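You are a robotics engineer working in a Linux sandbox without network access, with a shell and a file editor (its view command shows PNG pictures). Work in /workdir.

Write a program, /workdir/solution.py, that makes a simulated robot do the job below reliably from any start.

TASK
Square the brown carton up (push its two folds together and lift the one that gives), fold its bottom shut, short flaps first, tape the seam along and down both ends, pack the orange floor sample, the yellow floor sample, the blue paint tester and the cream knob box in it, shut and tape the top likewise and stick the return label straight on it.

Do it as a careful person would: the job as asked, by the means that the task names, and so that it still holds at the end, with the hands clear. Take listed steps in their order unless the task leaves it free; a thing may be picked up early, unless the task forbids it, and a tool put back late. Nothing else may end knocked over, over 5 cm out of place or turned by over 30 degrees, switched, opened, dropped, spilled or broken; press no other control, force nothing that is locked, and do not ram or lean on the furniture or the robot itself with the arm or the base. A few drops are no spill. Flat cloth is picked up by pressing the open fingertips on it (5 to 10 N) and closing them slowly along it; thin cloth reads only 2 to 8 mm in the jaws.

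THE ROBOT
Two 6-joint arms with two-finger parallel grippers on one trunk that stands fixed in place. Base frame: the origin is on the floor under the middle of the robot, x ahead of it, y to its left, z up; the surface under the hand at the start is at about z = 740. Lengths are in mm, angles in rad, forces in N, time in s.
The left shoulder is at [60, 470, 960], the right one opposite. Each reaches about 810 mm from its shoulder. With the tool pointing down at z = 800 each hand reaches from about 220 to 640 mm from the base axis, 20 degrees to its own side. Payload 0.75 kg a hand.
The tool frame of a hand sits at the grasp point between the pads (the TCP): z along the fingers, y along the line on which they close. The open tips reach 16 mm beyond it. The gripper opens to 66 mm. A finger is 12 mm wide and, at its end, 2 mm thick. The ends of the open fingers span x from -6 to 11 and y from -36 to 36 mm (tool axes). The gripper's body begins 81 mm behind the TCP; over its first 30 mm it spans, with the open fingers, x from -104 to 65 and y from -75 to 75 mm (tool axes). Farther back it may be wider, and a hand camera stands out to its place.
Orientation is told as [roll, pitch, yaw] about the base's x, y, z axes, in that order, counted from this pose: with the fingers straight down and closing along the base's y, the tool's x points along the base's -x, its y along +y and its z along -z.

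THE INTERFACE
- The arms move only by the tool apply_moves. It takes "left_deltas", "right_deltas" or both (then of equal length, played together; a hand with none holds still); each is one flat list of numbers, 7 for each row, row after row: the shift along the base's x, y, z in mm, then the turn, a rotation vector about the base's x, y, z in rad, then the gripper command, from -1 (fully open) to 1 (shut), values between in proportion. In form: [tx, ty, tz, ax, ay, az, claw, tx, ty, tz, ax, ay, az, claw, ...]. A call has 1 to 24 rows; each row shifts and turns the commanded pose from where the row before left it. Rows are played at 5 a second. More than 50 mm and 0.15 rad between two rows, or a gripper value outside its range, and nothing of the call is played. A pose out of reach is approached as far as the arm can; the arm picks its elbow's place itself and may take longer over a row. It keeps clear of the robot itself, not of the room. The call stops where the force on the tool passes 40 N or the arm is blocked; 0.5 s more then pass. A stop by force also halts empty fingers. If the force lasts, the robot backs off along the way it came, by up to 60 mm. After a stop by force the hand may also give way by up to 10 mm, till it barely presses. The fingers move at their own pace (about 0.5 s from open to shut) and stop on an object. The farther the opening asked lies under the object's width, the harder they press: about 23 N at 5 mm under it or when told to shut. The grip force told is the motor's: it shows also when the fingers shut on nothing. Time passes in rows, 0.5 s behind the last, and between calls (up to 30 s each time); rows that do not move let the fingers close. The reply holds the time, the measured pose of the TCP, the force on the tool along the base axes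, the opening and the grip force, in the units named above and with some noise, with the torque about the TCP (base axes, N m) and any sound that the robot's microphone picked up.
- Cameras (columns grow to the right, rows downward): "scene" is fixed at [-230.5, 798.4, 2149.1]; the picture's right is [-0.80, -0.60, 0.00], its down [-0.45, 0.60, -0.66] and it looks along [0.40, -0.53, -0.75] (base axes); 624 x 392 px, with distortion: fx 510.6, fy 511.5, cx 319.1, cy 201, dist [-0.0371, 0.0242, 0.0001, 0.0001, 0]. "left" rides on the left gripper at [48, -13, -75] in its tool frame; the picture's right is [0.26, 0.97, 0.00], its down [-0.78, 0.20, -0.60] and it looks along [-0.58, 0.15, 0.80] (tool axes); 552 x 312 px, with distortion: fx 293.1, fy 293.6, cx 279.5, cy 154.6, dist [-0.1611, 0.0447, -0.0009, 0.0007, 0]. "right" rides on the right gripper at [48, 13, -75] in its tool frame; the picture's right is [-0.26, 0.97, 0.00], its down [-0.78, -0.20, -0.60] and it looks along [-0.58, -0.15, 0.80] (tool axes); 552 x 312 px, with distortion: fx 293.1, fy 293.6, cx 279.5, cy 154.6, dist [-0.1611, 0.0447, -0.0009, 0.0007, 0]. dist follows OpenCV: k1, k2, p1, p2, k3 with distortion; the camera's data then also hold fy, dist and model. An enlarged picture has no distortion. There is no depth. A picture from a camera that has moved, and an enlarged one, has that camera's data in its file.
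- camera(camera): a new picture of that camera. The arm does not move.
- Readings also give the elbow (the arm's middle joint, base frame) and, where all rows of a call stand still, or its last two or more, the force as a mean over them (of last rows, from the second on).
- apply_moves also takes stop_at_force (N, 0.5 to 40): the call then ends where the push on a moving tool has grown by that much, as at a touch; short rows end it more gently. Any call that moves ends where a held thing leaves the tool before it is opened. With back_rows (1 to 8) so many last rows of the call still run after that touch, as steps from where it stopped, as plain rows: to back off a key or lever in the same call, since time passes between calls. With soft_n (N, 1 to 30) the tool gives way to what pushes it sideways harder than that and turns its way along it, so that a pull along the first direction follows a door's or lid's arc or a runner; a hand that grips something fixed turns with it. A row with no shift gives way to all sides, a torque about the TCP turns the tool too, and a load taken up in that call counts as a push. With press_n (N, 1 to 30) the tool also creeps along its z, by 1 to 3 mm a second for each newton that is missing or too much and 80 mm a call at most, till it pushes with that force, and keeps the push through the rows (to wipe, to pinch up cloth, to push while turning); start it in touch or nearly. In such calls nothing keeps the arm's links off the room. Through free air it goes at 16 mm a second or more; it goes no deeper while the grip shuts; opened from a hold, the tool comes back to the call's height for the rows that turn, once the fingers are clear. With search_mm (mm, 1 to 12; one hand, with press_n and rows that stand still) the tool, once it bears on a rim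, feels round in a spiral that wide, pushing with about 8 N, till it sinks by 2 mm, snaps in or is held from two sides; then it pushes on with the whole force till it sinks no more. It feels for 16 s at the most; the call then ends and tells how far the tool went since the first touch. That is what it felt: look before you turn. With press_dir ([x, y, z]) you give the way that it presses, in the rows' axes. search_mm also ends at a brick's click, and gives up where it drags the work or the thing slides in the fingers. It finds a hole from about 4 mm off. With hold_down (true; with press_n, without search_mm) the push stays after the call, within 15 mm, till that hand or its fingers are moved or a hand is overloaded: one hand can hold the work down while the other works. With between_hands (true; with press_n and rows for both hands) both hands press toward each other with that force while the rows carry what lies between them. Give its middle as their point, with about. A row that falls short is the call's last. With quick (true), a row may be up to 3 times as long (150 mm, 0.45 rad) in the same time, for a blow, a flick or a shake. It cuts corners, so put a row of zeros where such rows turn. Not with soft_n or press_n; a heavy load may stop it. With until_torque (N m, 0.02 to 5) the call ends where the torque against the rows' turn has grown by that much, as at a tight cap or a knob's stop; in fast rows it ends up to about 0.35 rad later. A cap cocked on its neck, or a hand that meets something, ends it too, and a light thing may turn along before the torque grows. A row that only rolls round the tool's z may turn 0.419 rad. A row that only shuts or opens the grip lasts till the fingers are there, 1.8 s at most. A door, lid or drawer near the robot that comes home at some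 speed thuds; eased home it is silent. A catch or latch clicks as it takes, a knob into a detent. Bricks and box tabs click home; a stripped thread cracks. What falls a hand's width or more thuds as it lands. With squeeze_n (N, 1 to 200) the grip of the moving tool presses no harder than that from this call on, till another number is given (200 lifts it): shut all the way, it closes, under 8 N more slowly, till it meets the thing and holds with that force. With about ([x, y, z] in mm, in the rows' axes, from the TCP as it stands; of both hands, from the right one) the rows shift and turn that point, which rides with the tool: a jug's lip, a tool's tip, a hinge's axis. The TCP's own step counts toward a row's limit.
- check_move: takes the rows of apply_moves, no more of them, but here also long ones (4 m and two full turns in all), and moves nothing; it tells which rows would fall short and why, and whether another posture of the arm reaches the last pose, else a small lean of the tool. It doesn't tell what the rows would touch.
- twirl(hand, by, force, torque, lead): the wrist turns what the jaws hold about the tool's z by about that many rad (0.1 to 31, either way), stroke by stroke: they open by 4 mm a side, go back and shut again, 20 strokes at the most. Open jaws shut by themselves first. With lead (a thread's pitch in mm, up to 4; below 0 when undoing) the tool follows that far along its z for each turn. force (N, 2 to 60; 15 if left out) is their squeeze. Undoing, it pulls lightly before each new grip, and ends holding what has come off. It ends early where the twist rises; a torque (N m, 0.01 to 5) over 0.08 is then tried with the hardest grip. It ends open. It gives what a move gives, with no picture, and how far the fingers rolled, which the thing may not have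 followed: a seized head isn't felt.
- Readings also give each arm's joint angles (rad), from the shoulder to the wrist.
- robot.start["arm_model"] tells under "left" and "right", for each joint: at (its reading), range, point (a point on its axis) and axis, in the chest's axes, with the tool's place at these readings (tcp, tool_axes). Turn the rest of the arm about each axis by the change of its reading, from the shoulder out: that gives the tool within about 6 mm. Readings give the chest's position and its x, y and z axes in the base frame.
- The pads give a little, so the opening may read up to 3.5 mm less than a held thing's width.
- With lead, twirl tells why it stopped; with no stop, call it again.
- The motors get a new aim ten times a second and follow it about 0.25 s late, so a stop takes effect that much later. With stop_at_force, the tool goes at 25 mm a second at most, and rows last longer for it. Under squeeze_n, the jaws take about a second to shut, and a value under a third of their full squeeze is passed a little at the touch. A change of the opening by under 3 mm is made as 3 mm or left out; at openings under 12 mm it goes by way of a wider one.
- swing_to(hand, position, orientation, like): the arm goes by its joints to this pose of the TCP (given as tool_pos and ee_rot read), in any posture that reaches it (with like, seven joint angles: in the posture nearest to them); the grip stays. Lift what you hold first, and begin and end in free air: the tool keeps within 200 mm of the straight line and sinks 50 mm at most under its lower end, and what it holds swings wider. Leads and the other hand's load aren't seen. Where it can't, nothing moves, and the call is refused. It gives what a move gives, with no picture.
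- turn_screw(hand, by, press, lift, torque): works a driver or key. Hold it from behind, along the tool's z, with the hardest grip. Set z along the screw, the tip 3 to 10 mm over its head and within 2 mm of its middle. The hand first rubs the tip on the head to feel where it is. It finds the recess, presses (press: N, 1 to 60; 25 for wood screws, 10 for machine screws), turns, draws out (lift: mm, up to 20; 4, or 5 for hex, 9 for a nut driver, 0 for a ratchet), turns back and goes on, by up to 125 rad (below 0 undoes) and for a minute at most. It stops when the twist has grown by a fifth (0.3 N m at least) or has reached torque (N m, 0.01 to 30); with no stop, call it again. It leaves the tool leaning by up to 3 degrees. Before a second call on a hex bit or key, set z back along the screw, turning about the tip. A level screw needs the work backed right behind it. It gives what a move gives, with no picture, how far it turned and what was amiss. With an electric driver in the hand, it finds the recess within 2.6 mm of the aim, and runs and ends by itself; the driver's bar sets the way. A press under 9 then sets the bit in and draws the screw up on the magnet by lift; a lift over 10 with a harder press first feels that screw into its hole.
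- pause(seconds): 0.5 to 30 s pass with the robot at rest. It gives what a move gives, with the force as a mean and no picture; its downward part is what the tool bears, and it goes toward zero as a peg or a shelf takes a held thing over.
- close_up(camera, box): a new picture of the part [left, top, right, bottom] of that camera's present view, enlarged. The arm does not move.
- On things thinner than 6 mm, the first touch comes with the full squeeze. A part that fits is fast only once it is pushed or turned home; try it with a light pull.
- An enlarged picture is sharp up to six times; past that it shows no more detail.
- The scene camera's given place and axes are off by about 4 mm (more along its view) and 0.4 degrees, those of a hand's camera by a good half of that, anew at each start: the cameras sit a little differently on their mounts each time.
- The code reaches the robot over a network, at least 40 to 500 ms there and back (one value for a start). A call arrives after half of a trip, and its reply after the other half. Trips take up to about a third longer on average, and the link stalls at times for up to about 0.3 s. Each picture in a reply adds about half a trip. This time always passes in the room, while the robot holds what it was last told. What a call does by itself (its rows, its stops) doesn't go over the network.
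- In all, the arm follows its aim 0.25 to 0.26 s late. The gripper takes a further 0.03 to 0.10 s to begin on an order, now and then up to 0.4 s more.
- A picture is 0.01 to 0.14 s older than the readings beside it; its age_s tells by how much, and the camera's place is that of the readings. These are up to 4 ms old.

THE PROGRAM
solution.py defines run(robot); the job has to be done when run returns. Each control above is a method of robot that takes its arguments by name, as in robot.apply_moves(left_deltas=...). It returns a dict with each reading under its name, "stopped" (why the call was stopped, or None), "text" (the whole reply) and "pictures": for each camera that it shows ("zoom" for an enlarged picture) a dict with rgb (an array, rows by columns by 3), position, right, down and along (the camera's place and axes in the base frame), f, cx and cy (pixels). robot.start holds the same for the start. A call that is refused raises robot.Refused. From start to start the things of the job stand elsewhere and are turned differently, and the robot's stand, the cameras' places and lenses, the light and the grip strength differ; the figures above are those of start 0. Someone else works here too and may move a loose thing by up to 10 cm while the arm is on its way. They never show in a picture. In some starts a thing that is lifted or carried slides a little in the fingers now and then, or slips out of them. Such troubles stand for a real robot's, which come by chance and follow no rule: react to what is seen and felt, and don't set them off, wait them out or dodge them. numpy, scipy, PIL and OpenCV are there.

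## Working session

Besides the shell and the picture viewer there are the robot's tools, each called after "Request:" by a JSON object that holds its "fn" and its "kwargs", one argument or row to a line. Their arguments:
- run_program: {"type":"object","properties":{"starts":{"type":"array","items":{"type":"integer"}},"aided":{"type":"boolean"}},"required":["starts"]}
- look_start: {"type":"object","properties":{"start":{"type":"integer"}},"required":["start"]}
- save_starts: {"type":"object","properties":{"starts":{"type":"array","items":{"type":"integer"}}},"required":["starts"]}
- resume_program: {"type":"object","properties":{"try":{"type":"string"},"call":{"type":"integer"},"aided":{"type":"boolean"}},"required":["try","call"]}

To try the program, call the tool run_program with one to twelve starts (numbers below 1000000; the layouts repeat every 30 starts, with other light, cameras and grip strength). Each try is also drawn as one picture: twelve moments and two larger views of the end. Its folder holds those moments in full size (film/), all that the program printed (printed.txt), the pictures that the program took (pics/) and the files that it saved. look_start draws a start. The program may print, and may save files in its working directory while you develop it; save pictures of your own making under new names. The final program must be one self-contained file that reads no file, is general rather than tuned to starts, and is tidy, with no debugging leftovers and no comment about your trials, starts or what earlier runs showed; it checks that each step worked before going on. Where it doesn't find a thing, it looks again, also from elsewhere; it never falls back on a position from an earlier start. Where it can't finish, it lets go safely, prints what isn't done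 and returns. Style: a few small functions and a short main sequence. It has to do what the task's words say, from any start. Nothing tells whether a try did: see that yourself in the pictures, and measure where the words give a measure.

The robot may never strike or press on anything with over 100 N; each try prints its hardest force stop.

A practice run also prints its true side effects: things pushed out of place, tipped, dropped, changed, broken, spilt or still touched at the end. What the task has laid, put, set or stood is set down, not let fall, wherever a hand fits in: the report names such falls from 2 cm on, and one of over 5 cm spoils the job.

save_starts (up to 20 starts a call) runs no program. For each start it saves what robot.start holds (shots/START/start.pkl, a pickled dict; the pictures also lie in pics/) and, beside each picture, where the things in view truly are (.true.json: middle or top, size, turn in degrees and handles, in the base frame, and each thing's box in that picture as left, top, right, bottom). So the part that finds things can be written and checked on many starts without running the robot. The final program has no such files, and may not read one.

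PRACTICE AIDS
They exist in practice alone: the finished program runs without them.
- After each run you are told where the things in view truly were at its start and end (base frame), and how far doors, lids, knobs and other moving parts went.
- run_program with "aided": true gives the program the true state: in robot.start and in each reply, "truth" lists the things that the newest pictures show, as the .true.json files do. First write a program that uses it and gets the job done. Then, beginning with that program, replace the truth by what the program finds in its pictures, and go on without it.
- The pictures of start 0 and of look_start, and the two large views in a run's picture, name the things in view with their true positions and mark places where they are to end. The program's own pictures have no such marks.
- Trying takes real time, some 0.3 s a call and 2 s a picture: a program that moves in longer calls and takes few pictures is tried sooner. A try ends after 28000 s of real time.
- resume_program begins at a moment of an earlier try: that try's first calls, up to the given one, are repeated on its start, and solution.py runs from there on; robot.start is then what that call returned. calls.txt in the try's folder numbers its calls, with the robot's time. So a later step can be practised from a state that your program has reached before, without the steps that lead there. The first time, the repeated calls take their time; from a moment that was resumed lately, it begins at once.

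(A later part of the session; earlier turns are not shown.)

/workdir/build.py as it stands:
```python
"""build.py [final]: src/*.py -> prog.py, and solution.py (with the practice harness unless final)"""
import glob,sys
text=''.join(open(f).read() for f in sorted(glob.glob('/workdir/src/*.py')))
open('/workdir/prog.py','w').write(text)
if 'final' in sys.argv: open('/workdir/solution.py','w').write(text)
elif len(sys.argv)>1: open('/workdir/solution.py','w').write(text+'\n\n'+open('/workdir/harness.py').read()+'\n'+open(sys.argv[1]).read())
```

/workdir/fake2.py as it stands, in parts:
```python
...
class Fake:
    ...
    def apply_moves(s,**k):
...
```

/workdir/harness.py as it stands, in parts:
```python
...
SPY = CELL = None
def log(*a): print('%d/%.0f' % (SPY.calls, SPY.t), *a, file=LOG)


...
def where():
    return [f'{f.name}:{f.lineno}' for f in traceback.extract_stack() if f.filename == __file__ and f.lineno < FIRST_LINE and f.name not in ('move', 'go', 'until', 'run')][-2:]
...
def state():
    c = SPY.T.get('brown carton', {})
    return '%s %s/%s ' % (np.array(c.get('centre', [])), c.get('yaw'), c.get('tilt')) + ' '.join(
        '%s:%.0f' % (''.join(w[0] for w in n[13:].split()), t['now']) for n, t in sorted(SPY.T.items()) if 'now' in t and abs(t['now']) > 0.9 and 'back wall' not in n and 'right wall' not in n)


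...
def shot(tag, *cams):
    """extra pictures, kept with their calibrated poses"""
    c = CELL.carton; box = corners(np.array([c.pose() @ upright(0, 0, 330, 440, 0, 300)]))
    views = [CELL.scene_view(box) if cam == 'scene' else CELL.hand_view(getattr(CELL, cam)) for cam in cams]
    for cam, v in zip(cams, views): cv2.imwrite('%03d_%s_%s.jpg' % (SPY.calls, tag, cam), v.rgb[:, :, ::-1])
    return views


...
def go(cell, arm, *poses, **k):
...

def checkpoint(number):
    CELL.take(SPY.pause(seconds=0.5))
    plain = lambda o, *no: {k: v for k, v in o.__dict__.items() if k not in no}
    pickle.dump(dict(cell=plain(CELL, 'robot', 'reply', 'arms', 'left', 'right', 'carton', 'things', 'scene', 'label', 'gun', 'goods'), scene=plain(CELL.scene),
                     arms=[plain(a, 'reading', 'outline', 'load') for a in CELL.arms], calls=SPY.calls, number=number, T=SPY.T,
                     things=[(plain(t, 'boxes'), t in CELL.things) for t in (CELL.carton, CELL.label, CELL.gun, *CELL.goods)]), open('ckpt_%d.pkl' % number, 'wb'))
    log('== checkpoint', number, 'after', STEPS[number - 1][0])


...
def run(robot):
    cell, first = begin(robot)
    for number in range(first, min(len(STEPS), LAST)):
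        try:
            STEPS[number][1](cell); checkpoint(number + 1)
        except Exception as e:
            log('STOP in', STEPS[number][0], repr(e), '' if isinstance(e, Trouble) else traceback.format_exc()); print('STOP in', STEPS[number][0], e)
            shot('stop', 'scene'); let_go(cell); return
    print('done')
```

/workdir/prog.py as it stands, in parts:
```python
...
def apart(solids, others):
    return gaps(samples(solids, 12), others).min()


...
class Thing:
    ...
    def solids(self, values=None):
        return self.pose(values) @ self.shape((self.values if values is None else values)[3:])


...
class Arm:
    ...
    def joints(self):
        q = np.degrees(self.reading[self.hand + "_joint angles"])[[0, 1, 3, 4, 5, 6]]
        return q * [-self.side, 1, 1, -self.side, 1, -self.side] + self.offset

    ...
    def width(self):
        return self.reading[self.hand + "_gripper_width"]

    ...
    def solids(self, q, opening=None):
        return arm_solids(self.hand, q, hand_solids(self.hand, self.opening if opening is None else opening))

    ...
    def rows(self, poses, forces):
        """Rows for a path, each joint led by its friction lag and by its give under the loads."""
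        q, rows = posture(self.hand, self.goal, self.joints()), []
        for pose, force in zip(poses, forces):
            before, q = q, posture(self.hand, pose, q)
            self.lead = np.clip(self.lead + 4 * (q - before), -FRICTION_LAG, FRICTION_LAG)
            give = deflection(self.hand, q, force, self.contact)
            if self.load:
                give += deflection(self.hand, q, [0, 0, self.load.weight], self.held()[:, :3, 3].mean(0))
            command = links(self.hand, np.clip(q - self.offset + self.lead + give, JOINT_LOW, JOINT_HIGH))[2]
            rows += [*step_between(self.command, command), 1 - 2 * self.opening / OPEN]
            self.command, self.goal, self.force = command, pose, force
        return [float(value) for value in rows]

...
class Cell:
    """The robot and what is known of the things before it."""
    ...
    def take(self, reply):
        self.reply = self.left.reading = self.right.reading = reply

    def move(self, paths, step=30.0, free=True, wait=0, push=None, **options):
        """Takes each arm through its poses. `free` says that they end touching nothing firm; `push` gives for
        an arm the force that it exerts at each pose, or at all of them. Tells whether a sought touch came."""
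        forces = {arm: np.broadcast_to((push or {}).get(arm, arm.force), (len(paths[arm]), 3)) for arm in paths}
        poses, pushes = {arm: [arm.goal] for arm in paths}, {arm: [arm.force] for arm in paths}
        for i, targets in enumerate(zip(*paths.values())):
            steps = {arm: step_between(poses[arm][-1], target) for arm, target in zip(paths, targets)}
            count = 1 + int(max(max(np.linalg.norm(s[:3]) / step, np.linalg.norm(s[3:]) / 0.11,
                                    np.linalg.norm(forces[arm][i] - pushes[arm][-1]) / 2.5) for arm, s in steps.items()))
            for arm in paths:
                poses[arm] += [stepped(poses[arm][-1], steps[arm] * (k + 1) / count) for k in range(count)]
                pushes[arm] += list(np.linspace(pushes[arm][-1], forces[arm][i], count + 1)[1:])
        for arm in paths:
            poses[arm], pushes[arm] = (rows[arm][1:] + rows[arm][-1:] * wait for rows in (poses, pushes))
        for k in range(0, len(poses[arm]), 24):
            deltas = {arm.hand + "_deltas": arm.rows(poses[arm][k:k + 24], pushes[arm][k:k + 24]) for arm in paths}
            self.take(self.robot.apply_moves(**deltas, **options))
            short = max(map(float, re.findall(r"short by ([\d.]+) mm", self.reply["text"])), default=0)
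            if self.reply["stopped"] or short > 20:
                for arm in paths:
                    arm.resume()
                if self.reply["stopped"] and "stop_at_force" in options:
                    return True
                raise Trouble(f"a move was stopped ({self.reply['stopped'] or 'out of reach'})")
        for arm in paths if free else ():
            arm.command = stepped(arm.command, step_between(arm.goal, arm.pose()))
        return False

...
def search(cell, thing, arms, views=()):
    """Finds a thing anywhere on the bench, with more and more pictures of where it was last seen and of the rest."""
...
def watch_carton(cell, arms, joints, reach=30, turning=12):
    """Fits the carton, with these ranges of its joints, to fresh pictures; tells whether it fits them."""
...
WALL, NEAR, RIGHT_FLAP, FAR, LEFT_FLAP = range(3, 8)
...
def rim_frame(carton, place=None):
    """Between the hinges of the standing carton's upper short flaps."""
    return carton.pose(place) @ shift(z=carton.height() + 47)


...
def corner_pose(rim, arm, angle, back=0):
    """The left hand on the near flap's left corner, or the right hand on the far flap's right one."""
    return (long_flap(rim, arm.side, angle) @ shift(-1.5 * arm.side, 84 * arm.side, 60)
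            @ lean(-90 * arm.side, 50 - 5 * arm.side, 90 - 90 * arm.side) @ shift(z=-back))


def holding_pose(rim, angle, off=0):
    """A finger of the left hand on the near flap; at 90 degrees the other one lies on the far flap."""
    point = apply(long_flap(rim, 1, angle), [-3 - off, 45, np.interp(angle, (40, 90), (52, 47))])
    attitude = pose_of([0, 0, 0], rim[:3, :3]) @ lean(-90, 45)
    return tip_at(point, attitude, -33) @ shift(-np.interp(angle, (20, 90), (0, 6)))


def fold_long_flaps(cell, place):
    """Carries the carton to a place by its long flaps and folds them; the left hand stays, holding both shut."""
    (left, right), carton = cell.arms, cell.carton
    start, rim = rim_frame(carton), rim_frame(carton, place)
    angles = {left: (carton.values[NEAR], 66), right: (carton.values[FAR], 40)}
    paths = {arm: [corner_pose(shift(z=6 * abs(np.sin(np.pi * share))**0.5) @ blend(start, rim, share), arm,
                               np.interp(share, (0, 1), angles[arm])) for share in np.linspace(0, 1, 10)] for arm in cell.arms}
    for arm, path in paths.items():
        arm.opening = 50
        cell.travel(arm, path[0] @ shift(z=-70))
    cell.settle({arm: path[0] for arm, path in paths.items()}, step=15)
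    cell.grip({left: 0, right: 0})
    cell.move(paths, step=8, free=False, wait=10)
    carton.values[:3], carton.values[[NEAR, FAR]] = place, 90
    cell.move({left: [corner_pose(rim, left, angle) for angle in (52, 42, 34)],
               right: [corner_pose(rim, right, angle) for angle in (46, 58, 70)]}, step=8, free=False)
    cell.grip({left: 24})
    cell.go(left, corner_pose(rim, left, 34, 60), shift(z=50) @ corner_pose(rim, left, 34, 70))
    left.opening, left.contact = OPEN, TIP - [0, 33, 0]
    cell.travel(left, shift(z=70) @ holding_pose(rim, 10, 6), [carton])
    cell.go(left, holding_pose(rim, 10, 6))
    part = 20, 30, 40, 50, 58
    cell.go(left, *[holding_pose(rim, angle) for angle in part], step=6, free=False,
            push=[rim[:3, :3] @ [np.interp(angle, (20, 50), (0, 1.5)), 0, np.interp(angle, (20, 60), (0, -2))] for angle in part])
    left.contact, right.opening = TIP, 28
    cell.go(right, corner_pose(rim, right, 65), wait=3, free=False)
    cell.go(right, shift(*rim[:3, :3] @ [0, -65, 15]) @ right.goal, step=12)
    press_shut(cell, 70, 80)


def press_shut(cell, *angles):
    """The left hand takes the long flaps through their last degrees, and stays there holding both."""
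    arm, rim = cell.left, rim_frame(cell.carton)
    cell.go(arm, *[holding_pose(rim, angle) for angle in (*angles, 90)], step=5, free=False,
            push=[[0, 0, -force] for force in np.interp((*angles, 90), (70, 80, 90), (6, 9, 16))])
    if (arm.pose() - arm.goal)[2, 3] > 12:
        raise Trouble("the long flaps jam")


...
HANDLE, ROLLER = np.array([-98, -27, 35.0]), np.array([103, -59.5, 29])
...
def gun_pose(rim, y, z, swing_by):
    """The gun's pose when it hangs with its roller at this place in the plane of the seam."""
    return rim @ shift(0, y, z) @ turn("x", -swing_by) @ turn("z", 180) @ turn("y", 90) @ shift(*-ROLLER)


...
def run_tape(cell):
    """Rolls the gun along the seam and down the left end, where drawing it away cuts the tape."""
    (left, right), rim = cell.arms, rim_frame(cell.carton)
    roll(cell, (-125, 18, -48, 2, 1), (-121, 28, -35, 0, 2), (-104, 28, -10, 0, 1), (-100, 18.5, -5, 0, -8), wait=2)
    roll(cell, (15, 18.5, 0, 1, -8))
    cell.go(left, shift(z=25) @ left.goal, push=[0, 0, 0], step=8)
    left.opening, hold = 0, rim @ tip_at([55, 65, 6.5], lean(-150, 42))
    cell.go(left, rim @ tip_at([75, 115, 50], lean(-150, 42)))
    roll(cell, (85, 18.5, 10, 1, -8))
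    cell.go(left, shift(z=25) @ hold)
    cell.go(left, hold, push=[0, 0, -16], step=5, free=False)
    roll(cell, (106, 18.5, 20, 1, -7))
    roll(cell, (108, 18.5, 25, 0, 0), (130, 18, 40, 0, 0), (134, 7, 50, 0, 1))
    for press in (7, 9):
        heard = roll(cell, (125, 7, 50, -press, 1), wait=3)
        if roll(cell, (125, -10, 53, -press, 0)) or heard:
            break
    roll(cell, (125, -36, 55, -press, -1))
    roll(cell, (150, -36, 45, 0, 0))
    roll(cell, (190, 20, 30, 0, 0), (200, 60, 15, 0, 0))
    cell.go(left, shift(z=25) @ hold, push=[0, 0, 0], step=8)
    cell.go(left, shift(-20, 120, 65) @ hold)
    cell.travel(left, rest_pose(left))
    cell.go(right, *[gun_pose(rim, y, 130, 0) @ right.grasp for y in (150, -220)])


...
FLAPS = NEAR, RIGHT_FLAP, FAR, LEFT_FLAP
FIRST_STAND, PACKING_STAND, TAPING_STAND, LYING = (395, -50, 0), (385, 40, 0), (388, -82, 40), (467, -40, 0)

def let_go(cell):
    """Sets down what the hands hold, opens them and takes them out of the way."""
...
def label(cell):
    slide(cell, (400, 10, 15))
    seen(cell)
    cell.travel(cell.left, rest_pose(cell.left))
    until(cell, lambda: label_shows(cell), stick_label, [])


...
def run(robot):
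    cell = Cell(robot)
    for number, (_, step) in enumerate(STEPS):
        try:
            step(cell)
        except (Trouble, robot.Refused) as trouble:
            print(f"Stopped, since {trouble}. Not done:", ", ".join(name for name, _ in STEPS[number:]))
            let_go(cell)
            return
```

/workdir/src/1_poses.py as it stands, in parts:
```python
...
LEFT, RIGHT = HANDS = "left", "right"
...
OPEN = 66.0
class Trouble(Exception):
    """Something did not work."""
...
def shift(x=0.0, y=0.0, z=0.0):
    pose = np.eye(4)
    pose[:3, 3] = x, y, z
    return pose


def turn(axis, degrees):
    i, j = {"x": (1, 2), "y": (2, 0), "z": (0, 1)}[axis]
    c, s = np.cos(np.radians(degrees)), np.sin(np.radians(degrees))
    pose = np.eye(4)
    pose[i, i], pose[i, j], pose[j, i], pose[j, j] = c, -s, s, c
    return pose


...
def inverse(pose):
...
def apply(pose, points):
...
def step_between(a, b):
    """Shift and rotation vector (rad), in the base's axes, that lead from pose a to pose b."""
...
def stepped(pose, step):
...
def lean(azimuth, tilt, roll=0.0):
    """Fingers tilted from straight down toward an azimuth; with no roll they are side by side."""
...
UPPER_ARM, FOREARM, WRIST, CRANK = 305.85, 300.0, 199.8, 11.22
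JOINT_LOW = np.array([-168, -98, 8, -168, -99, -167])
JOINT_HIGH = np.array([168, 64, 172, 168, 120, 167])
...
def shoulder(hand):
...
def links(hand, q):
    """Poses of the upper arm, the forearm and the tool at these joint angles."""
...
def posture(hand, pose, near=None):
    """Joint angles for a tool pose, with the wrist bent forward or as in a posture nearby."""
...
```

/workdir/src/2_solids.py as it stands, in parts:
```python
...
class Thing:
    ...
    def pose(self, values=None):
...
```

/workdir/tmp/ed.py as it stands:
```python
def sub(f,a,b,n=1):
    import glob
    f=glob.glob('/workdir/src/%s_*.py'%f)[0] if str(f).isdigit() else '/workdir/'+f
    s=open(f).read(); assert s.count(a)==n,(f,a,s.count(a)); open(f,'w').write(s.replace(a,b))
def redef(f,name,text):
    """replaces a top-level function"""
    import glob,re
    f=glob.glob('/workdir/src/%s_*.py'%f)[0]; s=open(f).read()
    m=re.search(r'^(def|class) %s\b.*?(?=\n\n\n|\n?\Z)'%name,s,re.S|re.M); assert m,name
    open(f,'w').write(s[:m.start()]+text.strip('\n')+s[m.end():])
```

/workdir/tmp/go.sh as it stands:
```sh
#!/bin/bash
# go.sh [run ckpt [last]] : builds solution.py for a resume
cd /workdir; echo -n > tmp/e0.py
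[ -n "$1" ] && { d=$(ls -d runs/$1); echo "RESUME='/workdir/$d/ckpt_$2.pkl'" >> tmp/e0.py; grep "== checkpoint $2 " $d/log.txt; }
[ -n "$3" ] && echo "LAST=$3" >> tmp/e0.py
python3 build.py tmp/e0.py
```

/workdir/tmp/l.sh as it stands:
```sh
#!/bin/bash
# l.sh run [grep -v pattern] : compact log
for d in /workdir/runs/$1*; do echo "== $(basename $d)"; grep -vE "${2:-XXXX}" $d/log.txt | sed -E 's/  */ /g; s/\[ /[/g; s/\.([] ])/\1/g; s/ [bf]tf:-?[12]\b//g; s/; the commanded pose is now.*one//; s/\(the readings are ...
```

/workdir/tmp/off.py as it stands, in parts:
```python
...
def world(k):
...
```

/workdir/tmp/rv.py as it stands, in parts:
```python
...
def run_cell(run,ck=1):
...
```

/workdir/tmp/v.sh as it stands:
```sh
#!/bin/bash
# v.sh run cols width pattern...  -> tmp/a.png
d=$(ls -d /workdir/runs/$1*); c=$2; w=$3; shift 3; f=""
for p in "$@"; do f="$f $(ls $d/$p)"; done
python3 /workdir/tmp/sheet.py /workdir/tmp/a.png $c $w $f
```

```bash
cd /workdir; for s in 0 20 12 9; do tmp/l.sh 082_start$s 'search|is_there|pick_up|^ |Traceback|set_down|release' | sed -n '/checkpoint 5/,$p' | head -42; done
```

```text
267/654 == checkpoint 5 after fold the short bottom flaps
286/698 fold_long_flaps l err[2 3 -0] w65 r err[0 -5 3] w28 | [330 -137 871] -54.0/90 bbf:90 fbf:90 lbf:96 lw:88 rbf:96
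290/707 watch_carton fit 0.88 [397 -90 35 91 90 98 90 97] | [330 -137 871] -54.0/90 bbf:90 fbf:90 lbf:96 lw:88 rbf:96
Refused: row 1 steps farther than a row can; nothing moved

300/736 let_go
213/483 == checkpoint 5 after fold the short bottom flaps
232/522 fold_long_flaps l err[-1 1 -1] w65 r err[1 -4 7] w28 | [330 -128 871] -52.0/90 bbf:90 fbf:90 lbf:95 lw:88 rbf:94
235/528 watch_carton fit 0.77 [390 -77 37 91 90 95 90 96] | [330 -128 871] -52.0/90 bbf:90 fbf:90 lbf:95 lw:88 rbf:94
255/562 measure_gun fit 0.56 [-105 -27 32] [0 -39 0]
259/569 roll [-125 -32] read [-2 -131 -38] [5 -13 -6]
260/571 roll [-125 -10] read [-5 -125 -21] [1 -7 -9] rip
261/573 roll [-125 14] read [-3 -125 5] [0 -6 -9] rip
263/582 roll [-100 18] read [-14 -118 -3] [6 -3 -1]
264/587 roll [15 18] read [-10 -69 -1] [-4 -13 -7]
266/591 ~ heard: snap ['shut_and_tape:1615', 'run_tape:1439']
267/596 roll [85 18] read [-18 92 -2] [-7 -4 -7]
270/601 roll [106 18] read [-18 118 -2] [-6 -6 -8]
272/607 roll [134 7] read [-11 116 3] [-4 -7 -5]
273/609 roll [125 7] read [3 75 27] [-4 -4 -4]
274/611 roll [125 -10] read [-2 75 -8] [6 10 -2]
275/613 roll [125 7] read [3 63 17] [2 1 -8]
276/614 roll [125 -10] read [2 68 3] [-5 -8 -5]
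277/616 roll [125 -36] read [1 70 -13] [-6 -7 -5]
278/618 roll [150 -36] read [-4 136 -42] [6 9 -3]
280/624 roll [200 60] read [-4 194 50] [-0 1 -7]
284/637 !! stopped in row 18 (right hand): the arm was blocked ['shut_and_tape:1615', 'run_tape:1455']
284/637 run_tape TROUBLE a move was stopped (stopped in row 18 (right hand): the arm was blocked)
287/641 ~ right hand out of reach, approached as far as the arm can: row 3 (row 3: joint 3 at its end (1 is at the shoulder); short by 9.0 mm and 0.052 rad) ['put_gun_back:1400', 'travel:690
288/642 ~ right hand out of reach, approached as far as the arm can: row 1 (row 1: joint 3 at its end (1 is at the shoulder); short by 13.0 mm and 0.07 rad) ['put_gun_back:1400', 'travel:690
<run_path>.Trouble: a move was stopped (stopped in row 18 (right hand): the arm was blocked)

During handling of the above exception, another exception occurred:

Refused: row 1 steps farther than a row can; nothing moved

293/645 ~ right hand out of reach, approached as far as the arm can: row 1 (row 1: the arm is stretched; short by 20.0 mm and 0.017 rad) ['put_gun_back:1400', 'travel:690']
228/544 == checkpoint 5 after fold the short bottom flaps
247/586 fold_long_flaps l err[-1 3 -1] w65 r err[2 -5 5] w28 | [330 -131 871] -52.0/90 bbf:90 fbf:90 lbf:95 lw:88 rbf:94
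250/592 watch_carton fit 0.91 [394 -84 37 90 90 96 90 96] | [330 -131 871] -52.0/90 bbf:90 fbf:90 lbf:95 lw:88 rbf:94
269/628 measure_gun fit 0.55 [-105 -27 32] [-0 -36 0]
272/636 roll [-125 -32] read [-2 -127 -36] [3 -9 -6] rip
273/637 roll [-125 -10] read [-4 -124 -20] [1 -6 -9] rip
274/639 roll [-125 14] read [-3 -124 5] [-0 -7 -9] rip
276/649 roll [-100 18] read [-2 -110 20] [4 -2 10] rip
277/654 roll [15 18] read [-1 11 20] [-3 -2 7] rip, rip, rip
280/664 roll [85 18] read [-2 80 20] [-3 -3 6] rip, rip, rip, rip
283/670 roll [106 18] read [-4 98 19] [-5 -6 4]
284/675 ~ right hand out of reach, approached as far as the arm can: row 22 (row 22: the arm is stretched; short by 4.0 mm and 0.017 rad) ['run_tape:1444', 'roll:1412']
285/676 roll [134 7] read [-2 127 8] [1 2 -4]
286/678 roll [125 7] read [7 111 9] [5 10 -6] rip
287/680 roll [125 -10] read [5 110 -2] [-6 -4 -4] rip
288/682 roll [125 -36] read [6 111 -31] [1 5 -2] rip
289/684 roll [150 -36] read [2 146 -44] [2 3 -6]
290/688 ~ right hand out of reach, approached as far as the arm can: row 16 (row 16: the arm is stretched; short by 7.0 mm and 0.017 rad) ['run_tape:1451', 'roll:1412']
290/688 ~ heard: snap ['run_tape:1451', 'roll:1412']
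291/689 roll [200 60] read [1 188 39] [8 10 6]
295/699 ~ right hand out of reach, approached as far as the arm can: row 1 (row 1: joint 3 at its end (1 is at the shoulder); short by 24.0 mm and 0.052 rad) ['shut_and_tape:1615', 'run_tape
295/699 run_tape TROUBLE a move was stopped (out of reach)
298/707 ~ right hand out of reach, approached as far as the arm can: row 21 (row 21: joint 3 at its end (1 is at the shoulder); short by 21.0 mm and 0.087 rad) ['put_gun_back:1400', 'travel:
298/707 put_gun_back TROUBLE a move was stopped (out of reach)
299/708 roll [-133 128] read [-40 -136 131] [2 0 -7]
302/712 ~ right hand out of reach, approached as far as the arm can: row 2 (row 2: joint 3 at its end (1 is at the shoulder); short by 8.0 mm and 0.017 rad) ['let_go:1545', 'travel:690']
303/713 ~ right hand out of reach, approached as far as the arm can: row 1 (row 1: joint 3 at its end (1 is at the shoulder); short by 17.0 mm and 0.07 rad) ['let_go:1545', 'travel:690']
303/713 let_go
Refused: row 1 steps farther than a row can; nothing moved

310/722 ~ right hand out of reach, approached as far as the arm can: row 1 (row 1: joint 3 at its end (1 is at the shoulder); short by 5.0 mm and 0.052 rad) ['put_gun_back:1400', 'travel:690
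311/723 ~ right hand out of reach, approached as far as the arm can: row 1 (row 1: joint 3 at its end (1 is at the shoulder); short by 4.0 mm and 0.052 rad) ['put_gun_back:1400', 'travel:690
221/530 == checkpoint 5 after fold the short bottom flaps
240/572 fold_long_flaps l err[-6 11 -31] w65 r err[3 -5 18] w28 | [348 -100 872] -67.0/90 bbf:31 fbf:37 lbf:126 lw:88 rbf:94
247/586 watch_carton fit 0.49 [388 -82 40 90 90 96 90 97] | [348 -100 871] -67.0/90 bbf:31 fbf:37 lbf:126 lw:88 rbf:94
267/627 measure_gun fit 0.37 [-104 -27 33] [0 -33 -0]
271/636 roll [-125 -32] read [-2 -109 -39] [6 -11 -6]
272/637 roll [-125 -10] read [-3 -105 -17] [1 -5 -8]
273/639 roll [-160 -10] read [1 -149 -13] [0 -1 -8]
277/642 measure_gun fit 0.30 [-104 -27 33] [0 -30 0]
281/651 roll [-125 -32] read [-4 -115 -42] [6 -10 -6]
282/653 roll [-125 -10] read [-6 -109 -20] [1 -4 -9]
283/655 roll [-160 -10] read [-0 -158 -17] [1 -1 -7]
287/658 measure_gun fit 0.35 [-103 -27 34] [0 -27 0]
290/666 roll [-125 -32] read [-3 -109 -39] [3 -8 -7]
291/667 roll [-125 -10] read [-5 -106 -18] [-0 -4 -9]
292/669 roll [-160 -10] read [1 -157 -14] [0 -1 -8]
302/692 put_gun_back l err[2 1 1] w66 r err[-1 1 -2] w52 | [351 -97 871] -66.0/90 bbf:30 fbf:37 lbf:96 lw:92 rbf:94
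307/707 let_go
318/732 watch_carton fit 0.82 [430 -48 18 90 90 96 90 97] | [350 -69 871] -72.0/90 bbf:30 fbf:37 lbf:96 lw:88 rbf:94
329/767 tape_shows ........#.......
334/777 watch_carton fit 0.92 [430 -49 17 90 37 96 30 97] | [350 -69 871] -72.0/90 bbf:30 fbf:37 lbf:96 lw:88 rbf:94
352/817 fold_long_flaps l err[1 3 -1] w65 r err[0 -4 -2] w28 | [325 -128 871] -53.0/90 bbf:91 fbf:91 lbf:96 lw:90 rbf:94
355/823 watch_carton fit 0.84 [393 -80 37 90 90 96 90 97] | [325 -128 871] -53.0/90 bbf:91 fbf:91 lbf:96 lw:90 rbf:95
375/860 measure_gun fit 0.65 [-104 -27 33] [0 -35 -0]
378/867 roll [-125 -32] read [-1 -124 -38] [6 -11 -6] rip
379/869 roll [-125 -10] read [-4 -121 -18] [2 -5 -8] rip
380/871 roll [-125 14] read [-3 -121 7] [1 -5 -9] rip
382/880 roll [-100 19] read [-15 -120 -2] [6 -3 -1]
383/885 roll [15 19] read [-8 -49 3] [-2 -8 -1]
384/888 ~ heard: snap ['shut_and_tape:1615', 'run_tape:1437']
386/895 roll [85 19] read [-18 89 -2] [-7 -5 -7]
389/901 roll [106 19] read [-15 106 -1] [-6 -7 -6]
390/906 ~ right hand out of reach, approached as far as the arm can: row 22 (row 22: the arm is stretched; short by 5.0 mm and 0.017 rad) ['run_tape:1444', 'roll:1412']
391/907 roll [134 7] read [-0 114 15] [2 2 -1]
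392/909 roll [125 7] read [15 83 29] [-1 -4 -3]
393/910 roll [125 -10] read [9 85 5] [2 2 -4]
394/913 roll [125 7] read [14 71 27] [4 6 -6]
395/914 roll [125 -10] read [13 75 13] [-0 -0 -3]
396/916 roll [125 -36] read [12 68 -17] [5 5 -0]
397/918 roll [150 -36] read [12 105 -18] [-1 -6 -3]
398/921 ~ right hand out of reach, approached as far as the arm can: row 11 (row 11: the arm is stretched; short by 6.0 mm and 0.017 rad) ['run_tape:1451', 'roll:1412']
399/922 roll [200 60] read [1 177 25] [3 5 2]
403/933 ~ right hand out of reach, approached as far as the arm can: row 1 (row 1: joint 3 at its end (1 is at the shoulder); short by 24.0 mm and 0.052 rad) ['shut_and_tape:1615', 'run_tape
```

```bash
cd /workdir; ls runs/082_start9/ | tr '\n' ' '; echo; sed -n '219,242p' runs/082_start9/calls.txt | cut -c1-220; tmp/l.sh 082_start9 'search|is_there|pick_up|^ |Traceback|set_down|release' | sed -n '/checkpoint 3/,/checkpoint 5/p'; sed -n '288,293p' runs/082_start0/calls.txt | cut -c1-300
```

```text
124_Carton.pkl 134_slide_scene.jpg 138_Carton.pkl 157_raise_flap_scene.jpg 161_Carton.pkl 181_lift_wall_scene.jpg 187_Carton.pkl 203_stand_up_scene.jpg 207_Carton.pkl 216_fold_short_flaps_scene.jpg 220_Carton.pkl 240_fold_long_flaps_scene.jpg 243_Carton.pkl 247_Carton.pkl 302_put_gun_back_scene.jpg 311_Carton.pkl 318_Carton.pkl 334_Carton.pkl 352_fold_long_flaps_scene.jpg 355_Carton.pkl 411_stop_scene.jpg calls.txt ckpt_1.pkl ckpt_2.pkl ckpt_3.pkl ckpt_4.pkl ckpt_5.pkl film film.png log.txt pics printed.txt solution.py 
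219 527.0 s apply_moves
220 527.2 s camera
221 529.9 s pause
222 534.3 s apply_moves
223 539.8 s apply_moves
224 540.9 s apply_moves
225 542.6 s apply_moves
226 543.6 s apply_moves
227 544.5 s apply_moves
228 546.0 s apply_moves
229 551.6 s apply_moves
230 553.3 s apply_moves
231 555.6 s apply_moves
232 557.4 s apply_moves
233 559.2 s apply_moves
234 562.1 s apply_moves
235 563.6 s apply_moves
236 566.5 s apply_moves
237 568.0 s apply_moves
238 570.0 s apply_moves
239 572.3 s apply_moves
240 572.5 s close_up
241 572.9 s camera
242 578.5 s apply_moves
188/452 == checkpoint 3 after square the carton
203/486 stand_up l err[-2 -1 -8] w44 r err[1 1 -1] w45 | [312 -46 871] -90.0/90 bbf:-37 lw:90 rbf:-1
207/494 watch_carton fit 0.95 [397 -48 -0 90 2 -1 -35 1] | [312 -46 871] -90.0/90 bbf:-37 lw:90 rbf:-1
208/498 == checkpoint 4 after stand it up
216/520 fold_short_flaps l err[1 -1 -1] w66 r err[1 -1 1] w66 | [311 -46 871] -90.0/90 bbf:-37 lbf:96 lw:90 rbf:95
220/527 watch_carton fit 0.92 [396 -48 -0 90 2 96 -35 97] | [311 -46 871] -90.0/90 bbf:-37 lbf:96 lw:90 rbf:95
221/530 == checkpoint 5 after fold the short bottom flaps
288 705.2 s apply_moves
289 707.2 s apply_moves
290 707.5 s camera
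291 708.9 s close_up
292 711.3 s apply_moves
293 713.0 s apply_moves
```

```bash
cd /workdir; tmp/v.sh 082_start9 3 500 '*fold_short*' '*fold_long*'; cat tmp/rv.py tmp/t13.py
```

```text
"""views of a run, from its pics/ and a checkpoint"""
from sv import *
import prog,os
def run_cell(run,ck=1):
    d=pickle.load(open(f'/workdir/runs/{run}/ckpt_{ck}.pkl','rb')); k=int(run.split('start')[1])%30; cell=Cell(Fake(k)); cell.errors=d['cell']['errors']; cell.scene.__dict__.update(d['scene'])
    things=cell.carton,cell.label,cell.gun,*cell.goods=[Carton(),*make_things()]
    for t,(v,_) in zip(things,d['things']): t.values,t.base=v['values'],v['base']
    for a,v in zip(cell.arms,d['arms']): a.mount,a.offset=v['mount'],v['offset']
    cell.things=things; cell.unexplored=[]; cell.run=run; return cell
def pic(cell,name,width=66):
    f=glob.glob(f'/workdir/runs/{cell.run}/pics/{name}*.png')[0]; j=json.load(open(f[:-3]+'json')); j['rgb']=cv2.imread(f)[:,:,::-1]; v=View(j)
    arm=v.arm=cell.left if 'left' in f else cell.right if 'right' in f else None
    v.joints=arm and posture(arm.hand,v.told@inverse(arm.mount)); v.pose=cell.camera_pose(v,cell.errors)
    if arm: v.blockers=inverse(arm.mount)@hand_solids(arm.hand,width)[:12]
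    return v
from off import *
prog.watch_carton=lambda *a,**k: True
prog.is_there=lambda *a,**k: 1
prog.measure_gun=lambda cell: 1
Cell.hand_view=lambda *a: None; Cell.scene_view=lambda *a: None
Arm.width=lambda s: breadth(s.load) if s.load else s.reading[s.hand+'_gripper_width'] if s.opening else s.fake
Arm.fake=0
pu=prog.pick_up
def pick(cell,arm,thing,*a):
    arm.fake=breadth(thing); cell.but=[cell.carton,thing]; pu(cell,arm,thing,*a); arm.fake=0
prog.pick_up=pick
def lg(cell): print('  let_go',sys.exc_info()[1]); raise SystemError
prog.let_go=lg
import time
for k in [int(a) for a in sys.argv[1:]] or range(30):
    r,cell=world(k); c=cell.carton; out=''; rest(cell); cell.worst={}; t0=time.time()
    def S(tag,f,*a):
        global out
        f(cell,*a); out+=report(cell,tag,6)
    try:
        S('clear',clear_bench); cell.but=[c]; rest(cell); p=flat_place(cell); out+=' '+str(p)
        S('slide',slide,p); S('hook',raise_flap,2); c.values[FAR]=-38; S('lift',lift_wall); rest(cell); S('up',stand_up,FIRST_STAND); S('short',fold_short_flaps); S('long',fold_long_flaps,TAPING_STAND)
        S('take',take_gun); S('start',start_tape); S('tape',run_tape); S('put',put_gun_back); rest(cell); S('lay',lay_down,LYING); rest(cell); S('up2',stand_up,PACKING_STAND); rest(cell)
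        for t in cell.goods: S('stow',stow,t)
        S('short2',fold_short_flaps); S('long2',fold_long_flaps,TAPING_STAND); S('take',take_gun); S('start',start_tape); S('tape',run_tape); S('put',put_gun_back); rest(cell); S('slide2',slide,(400,10,15)); rest(cell); cell.but=[cell.label]; S('label',stick_label)
    except (Trouble,SystemError) as e:
        import traceback; out+=' [%s %s]'%(e,[f.name for f in traceback.extract_tb(sys.exc_info()[2])][2:])
    print(k,out,r.n,round(r.t),'%.0fs'%(time.time()-t0),flush=True)
```

View /workdir/tmp/a.png

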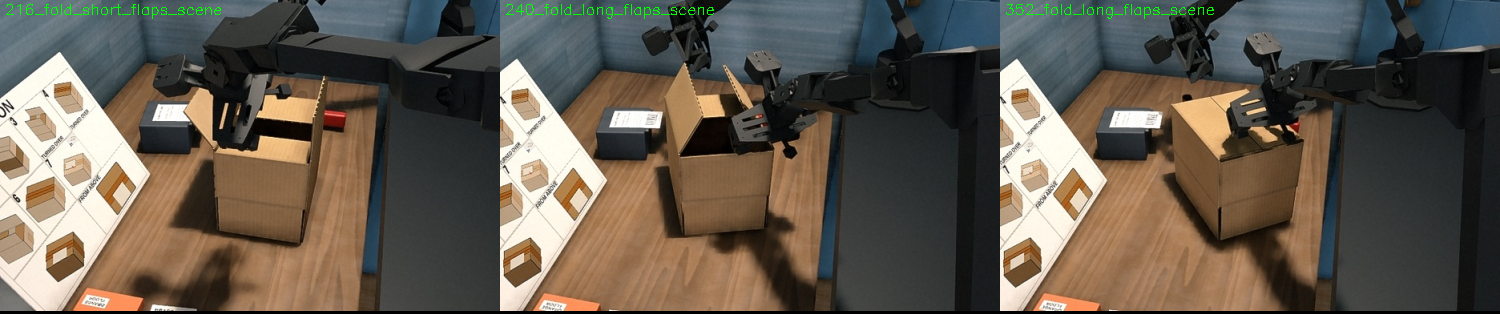

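```bash
cd /workdir/tmp; cat off.py | head -60; cat > t25.py <<'E'
from rv import *
cell=run_cell('082_start12',5); c=cell.carton; c.values[:3]=394,-84,37; rim=rim_frame(c)
g=shift(*HANDLE)@lean(0,0,180)@turn('y',36); g[:3,3]=-105,-27,32
for st in [(-220,40,0),(-143,-32,-52),(-125,14,-52),(-121,28,-35),(-100,18,-5),(15,18,0),(85,18,10),(106,18,20),(130,18,40),(134,7,50),(125,-36,55),(150,-36,45),(190,20,30),(200,60,15),(150,130,0),(50,130,0),(-50,130,0),(-150,130,0),(-220,130,0)]:
    p=gun_pose(rim,*st)@g; q=posture(RIGHT,p); print(st,p[:3,3].round(),q.round(),'d=%.0f'%np.linalg.norm(apply(p,[0,0,-WRIST])-shoulder(RIGHT)))
print(cell.robot.start['arm_model']['right'])
E
python3 t25.py
```

```text
"""offline world from the truth, with a watcher of joint room and clearance"""
from t8 import *
import prog
GUNS={5:(420,-330,-5),14:(502,-318,5),18:(470,-480,0),25:(452,-318,5),27:(560,-370,0),29:(480,-360,0)}
def world(k):
    r=Fake(k); cell=Cell(r); T=truth(k); T.setdefault('red tape gun',{'centre':GUNS.get(k,(0,0,0))[:2],'yaw':GUNS.get(k,(0,0,0))[2]}); T.setdefault('blue paint tester',{'centre':(560,260),'yaw':0})
    cell.things=[cell.carton]+make_things(); cell.label,cell.gun,*cell.goods=cell.things[1:]
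    for th in cell.things: th.values[:3]=tv(T,th)
    cell.wall=min(cell.wall,cell.gun.values[1]-180); cell.unexplored=[]; cell.worst={}; cell.but=[cell.carton]
    def watch(rows):
        for a in cell.arms:
            if a.hand not in rows: continue
            q=r.q[a.hand]; o=cell.right if a is cell.left else cell.left; j=np.r_[q-JOINT_LOW,JOINT_HIGH-q,q[2]-CRANK-12,q[4]-4]
            V={'q%d'%[0,1,2,3,4,5,0,1,2,3,4,5,2,4][j.argmin()]:j.min(),'plat':a.clearance([q],cell.fixtures()[:1],r.w[a.hand])[0],'wall':a.clearance([q],cell.fixtures()[1:2],r.w[a.hand])[0],'arm':a.clearance([q],o.solids(r.q[o.hand],r.w[o.hand]),r.w[a.hand])[0]}
            for th in cell.things:
                if th not in cell.but and th is not a.load: V[th.name[:5]]=a.clearance([q],th.solids(),r.w[a.hand])[0]
            for n,v in V.items(): n=a.hand[0].upper()+n; cell.worst[n]=min(cell.worst.get(n,99),v)
    r.watch=watch; return r,cell
def report(cell,tag,lim=15):
    w={n:round(v) for n,v in cell.worst.items() if v<(0 if n[1]=='q' else lim)}; cell.worst={}
    return ' %s%s'%(tag,str(w).replace("'","").replace(': ','=')) if w else ''
(-220, 40, 0) [ 544. -287. 1118.] [ 14.   1.  93.  31.  38. -40.] d=457
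(-143, -32, -52) [ 588. -347.  940.] [ -6.  32.  92.  81.  64. -61.] d=461
(-125, 14, -52) [ 578. -333.  986.] [ -4.  26.  94.  79.  64. -55.] d=456
(-121, 28, -35) [ 552. -299. 1050.] [  3.  12.  97.  68.  53. -51.] d=445
(-100, 18, -5) [ 482. -206. 1092.] [ 28.  -3. 103.  22.  28. -21.] d=421
(15, 18, 0) [ 402. -100. 1096.] [ 52.  -2. 101. -25.  30.  31.] d=429
(85, 18, 10) [ 338.  -15. 1098.] [ 70.   8.  89. -46.  47.  49.] d=473
(106, 18, 20) [ 303.   31. 1095.] [ 78.  17.  77. -53.  59.  49.] d=508
(130, 18, 40) [ 248.  105. 1068.] [ 89.  40.  49. -62.  79.  37.] d=573
(134, 7, 50) [ 228.  132. 1036.] [ 92.  54.  32. -67.  86.  28.] d=596
(125, -36, 55) [225. 135. 980.] [ 92.  58.  36. -71.  85.  32.] d=592
(150, -36, 45) [ 227.  133. 1004.] [ 91.  52.  40. -65.  81.  37.] d=586
(190, 20, 30) [ 232.  127. 1086.] [ 89.  44.  36. -56.  80.  36.] d=592
(200, 60, 15) [ 258.   92. 1139.] [ 84.  29.  50. -47.  71.  43.] d=572
(150, 130, 0) [ 321.    8. 1208.] [ 71.  11.  63. -31.  61.  38.] d=544
(50, 130, 0) [ 381.  -72. 1208.] [ 57.   1.  76. -21.  52.  25.] d=511
(-50, 130, 0) [ 441. -152. 1208.] [41. -3. 81. -5. 48.  6.] d=496
(-150, 130, 0) [ 501. -232. 1208.] [ 24.  -2.  80.  13.  50. -16.] d=501
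(-220, 130, 0) [ 544. -287. 1208.] [ 14.   2.  74.  23.  54. -29.] d=516
{'at': [0.93148, 0.4016, 0.0, 1.12731, -0.00087, 1.62909, 0.92764], 'range': [[-3.05433, 3.05433], [-1.81514, 1.22173], [0.0, 0.0], [0.03491, 3.10669], [-3.05433, 3.05433], [-1.8326, 2.19911], [-3.05433, 3.05433]], 'point': [[60.0, -470.0, -48.0], [60.0, -470.0, 0.0], [60.0, -470.0, 0.0], [162.7, -331.9, 252.8], [281.9, -171.5, 261.2], [341.5, -91.3, 265.4], [340.5, -92.8, 160.6]], 'axis': [[0.0, 0.0, 1.0], [-0.8025, 0.5966, 0.0], [0.0, 0.0, 0.0], [-0.8025, 0.5966, 0.0], [0.5961, 0.8018, 0.0417], [-0.8025, 0.5966, -0.0009], [-0.0091, -0.0138, -0.9999]], 'slides': [False, False, False, False, False, False, False], 'tcp': [339.8, -94.1, 65.6], 'tool_axes': [[-1.0, -0.003, 0.0084], [-0.0031, 0.9999, -0.0138], [-0.0083, -0.0138, -0.9999]]}
```

```bash
cd /workdir/tmp; cat > e.py <<'E'
from ed import *
sub(4,'''            command = links(self.hand, np.clip(q - self.offset + self.lead + give, JOINT_LOW, JOINT_HIGH))[2]
            rows += [*step_between(self.command, command), 1 - 2 * self.opening / OPEN]
            self.command, self.goal, self.force = command, pose, force
''','''            aim = np.clip(q - self.offset + self.lead + give, JOINT_LOW, JOINT_HIGH)
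            row = step_between(self.command, links(self.hand, aim)[2])
            row /= max(1, np.linalg.norm(row[:3]) / 49, np.linalg.norm(row[3:]) / 0.148)
            rows += [*row, 1 - 2 * self.opening / OPEN]
            self.command, self.goal, self.force = stepped(self.command, row), pose, force
''')
sub(4,'''            self.take(self.robot.apply_moves(**deltas, **options))
''','''            try:
                self.take(self.robot.apply_moves(**deltas, **options))
            except self.robot.Refused as refusal:
                self.reply = {**self.reply, "stopped": str(refusal)}
''')
sub(9,'(388, -82, 40)','(386, -94, 43)')
sub(9,'except (Trouble, robot.Refused) as trouble','except (Trouble, robot.Refused) as trouble')
redef(8,'roll','''
def roller_lag(cell):
    """How far the roller trails its goal: across the seam, along it and upward."""
    arm = cell.right
    return apply(arm.goal - arm.pose(), arm.contact) @ cell.carton.pose()[:3, :3] @ turn("y", -cell.carton.pitch)[:3, :3]


def roll(cell, *stations, wait=0):
    """Takes the roller through stations (y, z, swing, push along y and z); tells whether tape was heard to run."""
    arm, rim = cell.right, rim_frame(cell.carton)
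    arm.contact = apply(inverse(arm.grasp), ROLLER)
    cell.go(arm, *[gun_pose(rim, *station[:3]) @ arm.grasp for station in stations], step=6, free=False,
            push=[rim[:3, :3] @ [0, *station[3:]] for station in stations], wait=wait)
    if np.linalg.norm(roller_lag(cell)) > 26:
        raise Trouble("the roller left its track")
    return bool(re.search(r"\\brip\\b", cell.reply["text"]))
''')
sub(8,''' @ cell.carton.pose()[:3, :3] @ turn("y", -cell.carton.pitch)[:3, :3]''',''' @ cell.carton.pose()[:3, :3]''')
sub(8,'''    roll(cell, (-125, 18, -48, 2, 1), (-121, 28, -35, 0, 2), (-104, 28, -10, 0, 1), (-100, 18.5, -5, 0, -8), wait=2)
''','''    roll(cell, (-125, 18, -48, 2, 1), (-124, 29, -35, 0, 1))
    clear = 29 + np.clip(roller_lag(cell)[2], 0, 12)
    roll(cell, (-122, clear, -30, 0, 1), (-102, clear, -10, 1, 1))
    onset = -102 + np.clip(roller_lag(cell)[1], 0, 14)
    roll(cell, (onset, clear - 2, -8, 1, 1), (onset, 18.5, -5, 1, -8), wait=2)
''')
sub(8,'''    roll(cell, (150, -36, 45, 0, 0))
    roll(cell, (190, 20, 30, 0, 0), (200, 60, 15, 0, 0))
''','''    roll(cell, (148, -36, 45, 0, 0), (180, -10, 25, 0, 0), (185, 50, 5, 0, 0))
''')
sub(6,'''    cell.move(paths, step=8, free=False, wait=10)
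    carton.values[:3], carton.values[[NEAR, FAR]] = place, 90
''','''    cell.move(paths, step=8, free=False, wait=10)
    carton.values[:3] = place
''')
sub(6,'''    cell.go(left, holding_pose(rim, 10, 6))
    part = 20, 30, 40, 50, 58
''','''    found = watch_carton(cell, [], {NEAR: (10, 60), FAR: (50, 80)}, 15, 8)
    if not found or (abs(carton.values[:3] - place) > [25, 18, 9]).any():
        raise Trouble("the carton slipped from the fingers")
    gripped, rim, part = rim, rim_frame(carton), (20, 30, 40, 50, 58)
    cell.go(left, holding_pose(rim, 10, 6))
''')
sub(6,'corner_pose(rim, right, 65), wait=3','corner_pose(gripped, right, 65), wait=3')
sub(6,'''    press_shut(cell, 70, 80)
''','''    carton.values[[NEAR, FAR]] = 90
    press_shut(cell, 70, 80)
''')
sub(6,'''    if (arm.pose() - arm.goal)[2, 3] > 12:
        raise Trouble("the long flaps jam")''','''    if abs(arm.pose() - arm.goal)[2, 3] > 12:
        raise Trouble("the long flaps did not shut")''')
sub('harness.py','''def checkpoint(number):''','''TRACE = open('trace.txt', 'w', buffering=1)
_move = Cell.move
def move(cell, paths, **k):
    try: return _move(cell, paths, **k)
    finally: print(SPY.calls, where(), *['%s err%s w%.1f F%s q%s' % (a.hand[0], (a.pose() - a.goal)[:3, 3], a.width(), np.array(cell.reply[a.hand + '_force']), a.joints()) for a in paths], '|', state(), file=TRACE)
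Cell.move = move


def checkpoint(number):''')
sub('harness.py','''            shot('stop', 'scene'); let_go(cell); return''','''            try: shot('stop', 'scene'); let_go(cell)
            except Exception: log(traceback.format_exc())
            return''')
sub('harness.py','''else traceback.format_exc()); print''','''else traceback.format_exc()[-700:]); print''')
E
python3 e.py; grep -n "def pose" -A6 ../src/2_solids.py; grep -n "class Carton" -A45 ../src/2_solids.py | head -70
```

```text
109:    def pose(self, values=None):
110-        x, y, yaw = (self.values if values is None else values)[:3]
111-        return self.base @ shift(x, y) @ turn("z", yaw)
112-
113-    def solids(self, values=None):
114-        return self.pose(values) @ self.shape((self.values if values is None else values)[3:])
115-
117:class Carton(Thing):
118-    """The carton: x runs across the seam, y along it. Lying, its open end faces -x; standing, upward.
119-
120-    Its joints are the angle between its walls, then the near, right, far and left flap of that end.
121-    """
122-
123-    def __init__(self):
124-        super().__init__("carton", values=(0, 0, 0, 2, 0, 0, 0, 0))
125-        self.pitch, self.sealed = 0, False
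126-
127-    def shape(self, joints):
128-        wall, *flaps = joints
129-        sin, cos = sincos(wall)
130-        solids, corner = [], turn("y", self.pitch) @ turn("z", -90) @ shift(-110 - 80 * cos, 0, -80 * sin)
131-        for k, flap in enumerate(flaps):
132-            length, hinge, bend = (160, 47, 180 - wall) if k % 2 else (220, 50.5, wall)
133-            solids += [corner @ block([0, -hinge, -3], [length, hinge, 0])]
134-            solids += [corner @ shift(y=end * hinge) @ turn("x", end * angle)
135-                       @ block([3, 0, -3], [length - 3, end * 80, 0]) for end, angle in ((-1, flap), (1, 90 * self.sealed))]
136-            corner = corner @ shift(length) @ turn("y", -bend)
137-        return shift(z=self.height(wall)) @ np.array(solids)
138-
139-    def height(self, wall=90):
140-        """Of its middle above the table."""
141-        return (53.5 if self.sealed else 130.5) if self.pitch else 3 + 80 * sincos(wall)[0]
142-
143-
144-def make_things():
145-    """The label on its feeder, the tape gun (hub, roll, roller, handle) and the goods, as they are packed."""
146-    return [Thing("label", [upright(0, 0, 114, 76, 74.4, 75), upright(30, 0, 110, 117, 0, 72.5)], (), "white", 60),
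147-            Thing("tape gun", [upright(0, 0, 74.5, 74.5, 50, 55), upright(0, 0, 107, 107, 5, 54),
148-                               upright(103, -59.5, 23, 23, 3, 55), upright(-124, -27, 130, 18, 10, 46)], {0: [1], 1: [1], 2: [1]}, "red", weight=3),
149-            Thing("orange sample", [upright(0, 0, 100, 50, 0, 20)], (), "orange"),
150-            Thing("yellow sample", [upright(0, 0, 120, 48, 0, 20)], (), "yellow"),
151-            Thing("knob box", [upright(0, 0, 70, 45, 0, 38)], (), "white"),
152-            Thing("paint tester", [upright(0, 0, 54, 54, 0, 41)], {0: [0.83, 1]}, "blue", 0)]
```

```bash
cd /workdir; tmp/go.sh; cd tmp; cat > t26.py <<'E'
from off import *
out=[]
for k in range(30):
    r,cell=world(k); c=cell.carton; c.pitch=90; c.values=np.array([390,-94,40,90,90,90,90,90.])
    out.append('%d:%.0f/%.0f'%(k,apart(c.solids(),cell.gun.solids()),apart(c.solids(),cell.label.solids())))
print(*out)
E
python3 t26.py; sed -i 's/^prog.measure_gun=.*/prog.measure_gun=lambda cell: 1/' t13.py; (timeout 500 python3 t13.py 0 12 14 > o1.txt 2>&1 &) ; timeout 500 python3 t13.py 9 25 3 > o2.txt 2>&1; sleep 5; cat o1.txt o2.txt | cut -c1-700
```

```text
0:233/186 1:129/148 2:98/80 3:179/234 4:45/167 5:36/48 6:216/227 7:176/201 8:197/229 9:54/90 10:184/185 11:215/206 12:55/75 13:81/107 14:70/123 15:81/107 16:50/130 17:2/89 18:193/213 19:30/130 20:38/76 21:96/156 22:111/234 23:68/91 24:70/123 25:38/76 26:49/146 27:148/15 28:81/107 29:90/178
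0  (462, -20, 0) [the long flaps did not shut ['fold_long_flaps', 'press_shut']] 161 385 12s
12  clear{Lknob =-12} (456, -20, -1) lift{Lplat=5} [the long flaps did not shut ['fold_long_flaps', 'press_shut']] 140 348 11s
  let_go the knob box is hemmed in
14  [ ['clear_bench', 'lg']] 33 67 2s
9  (458, 4, 0) [the long flaps did not shut ['fold_long_flaps', 'press_shut']] 130 321 10s
25  (456, -20, -1) lift{Lplat=5} [the long flaps did not shut ['fold_long_flaps', 'press_shut']] 101 263 7s
3  clear{Lknob =-13} (462, -20, 0) [the long flaps did not shut ['fold_long_flaps', 'press_shut']] 169 393 13s
```

```bash
cd /workdir/tmp; cat > t26.py <<'E'
from off import *
for k in (17,19,5,20,27):
    r,cell=world(k); c=cell.carton; c.pitch=90; out=[k,cell.gun.values.round(),cell.label.values.round()]
    for p in (390,-94,40),(390,-80,40),(390,-80,44),(395,-72,46),(380,-85,40):
        c.values=np.array([*p,90,90,90,90,90.]); rim=rim_frame(c)
        g=shift(*HANDLE)@lean(0,0,180)@turn('y',36); g[:3,3]=-105,-27,32
        P=gun_pose(rim,134,7,50)@g; w=apply(P,[0,0,-WRIST])
        out.append('%.0f/%.0f d%.0f wx%.0f'%(apart(c.solids(),cell.gun.solids()),apart(c.solids(),cell.label.solids()),np.linalg.norm(w-shoulder(RIGHT)),w[0]))
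    print(*out)
r,cell=world(14)
for t in cell.things: print(t.name,t.values.round())
E
python3 t26.py
```

```text
17 [ 473. -256.   -3.] [ 667. -182.    0.] 2/89 d583 wx31 4/92 d597 wx31 2/93 d573 wx20 -0/94 d569 wx20 5/100 d592 wx21
19 [ 467. -308.    5.] [ 680. -251.   -5.] 30/130 d583 wx31 43/139 d597 wx31 44/144 d573 wx20 52/149 d569 wx20 41/144 d592 wx21
5 [ 459. -323.   -5.] [ 618. -178.  -14.] 36/48 d583 wx31 50/51 d597 wx31 51/52 d573 wx20 60/53 d569 wx20 47/60 d592 wx21
20 [ 489. -305.    5.] [ 648. -200.    0.] 38/76 d583 wx31 48/83 d597 wx31 45/86 d573 wx20 51/91 d569 wx20 51/89 d592 wx21
27 [ 598. -360.    0.] [ 541. -214.    2.] 148/15 d583 wx31 160/25 d597 wx31 157/28 d573 wx20 158/31 d569 wx20 158/28 d592 wx21
carton [478. -10.   0.   2.   0.   0.   0.   0.]
label [ 698. -200.    0.]
tape gun [ 539. -305.    5.]
orange sample [380. 326. -67.]
yellow sample [466. 275. -92.]
knob box [728. 265. -72.]
paint tester [ 548.  285. -141.]
```

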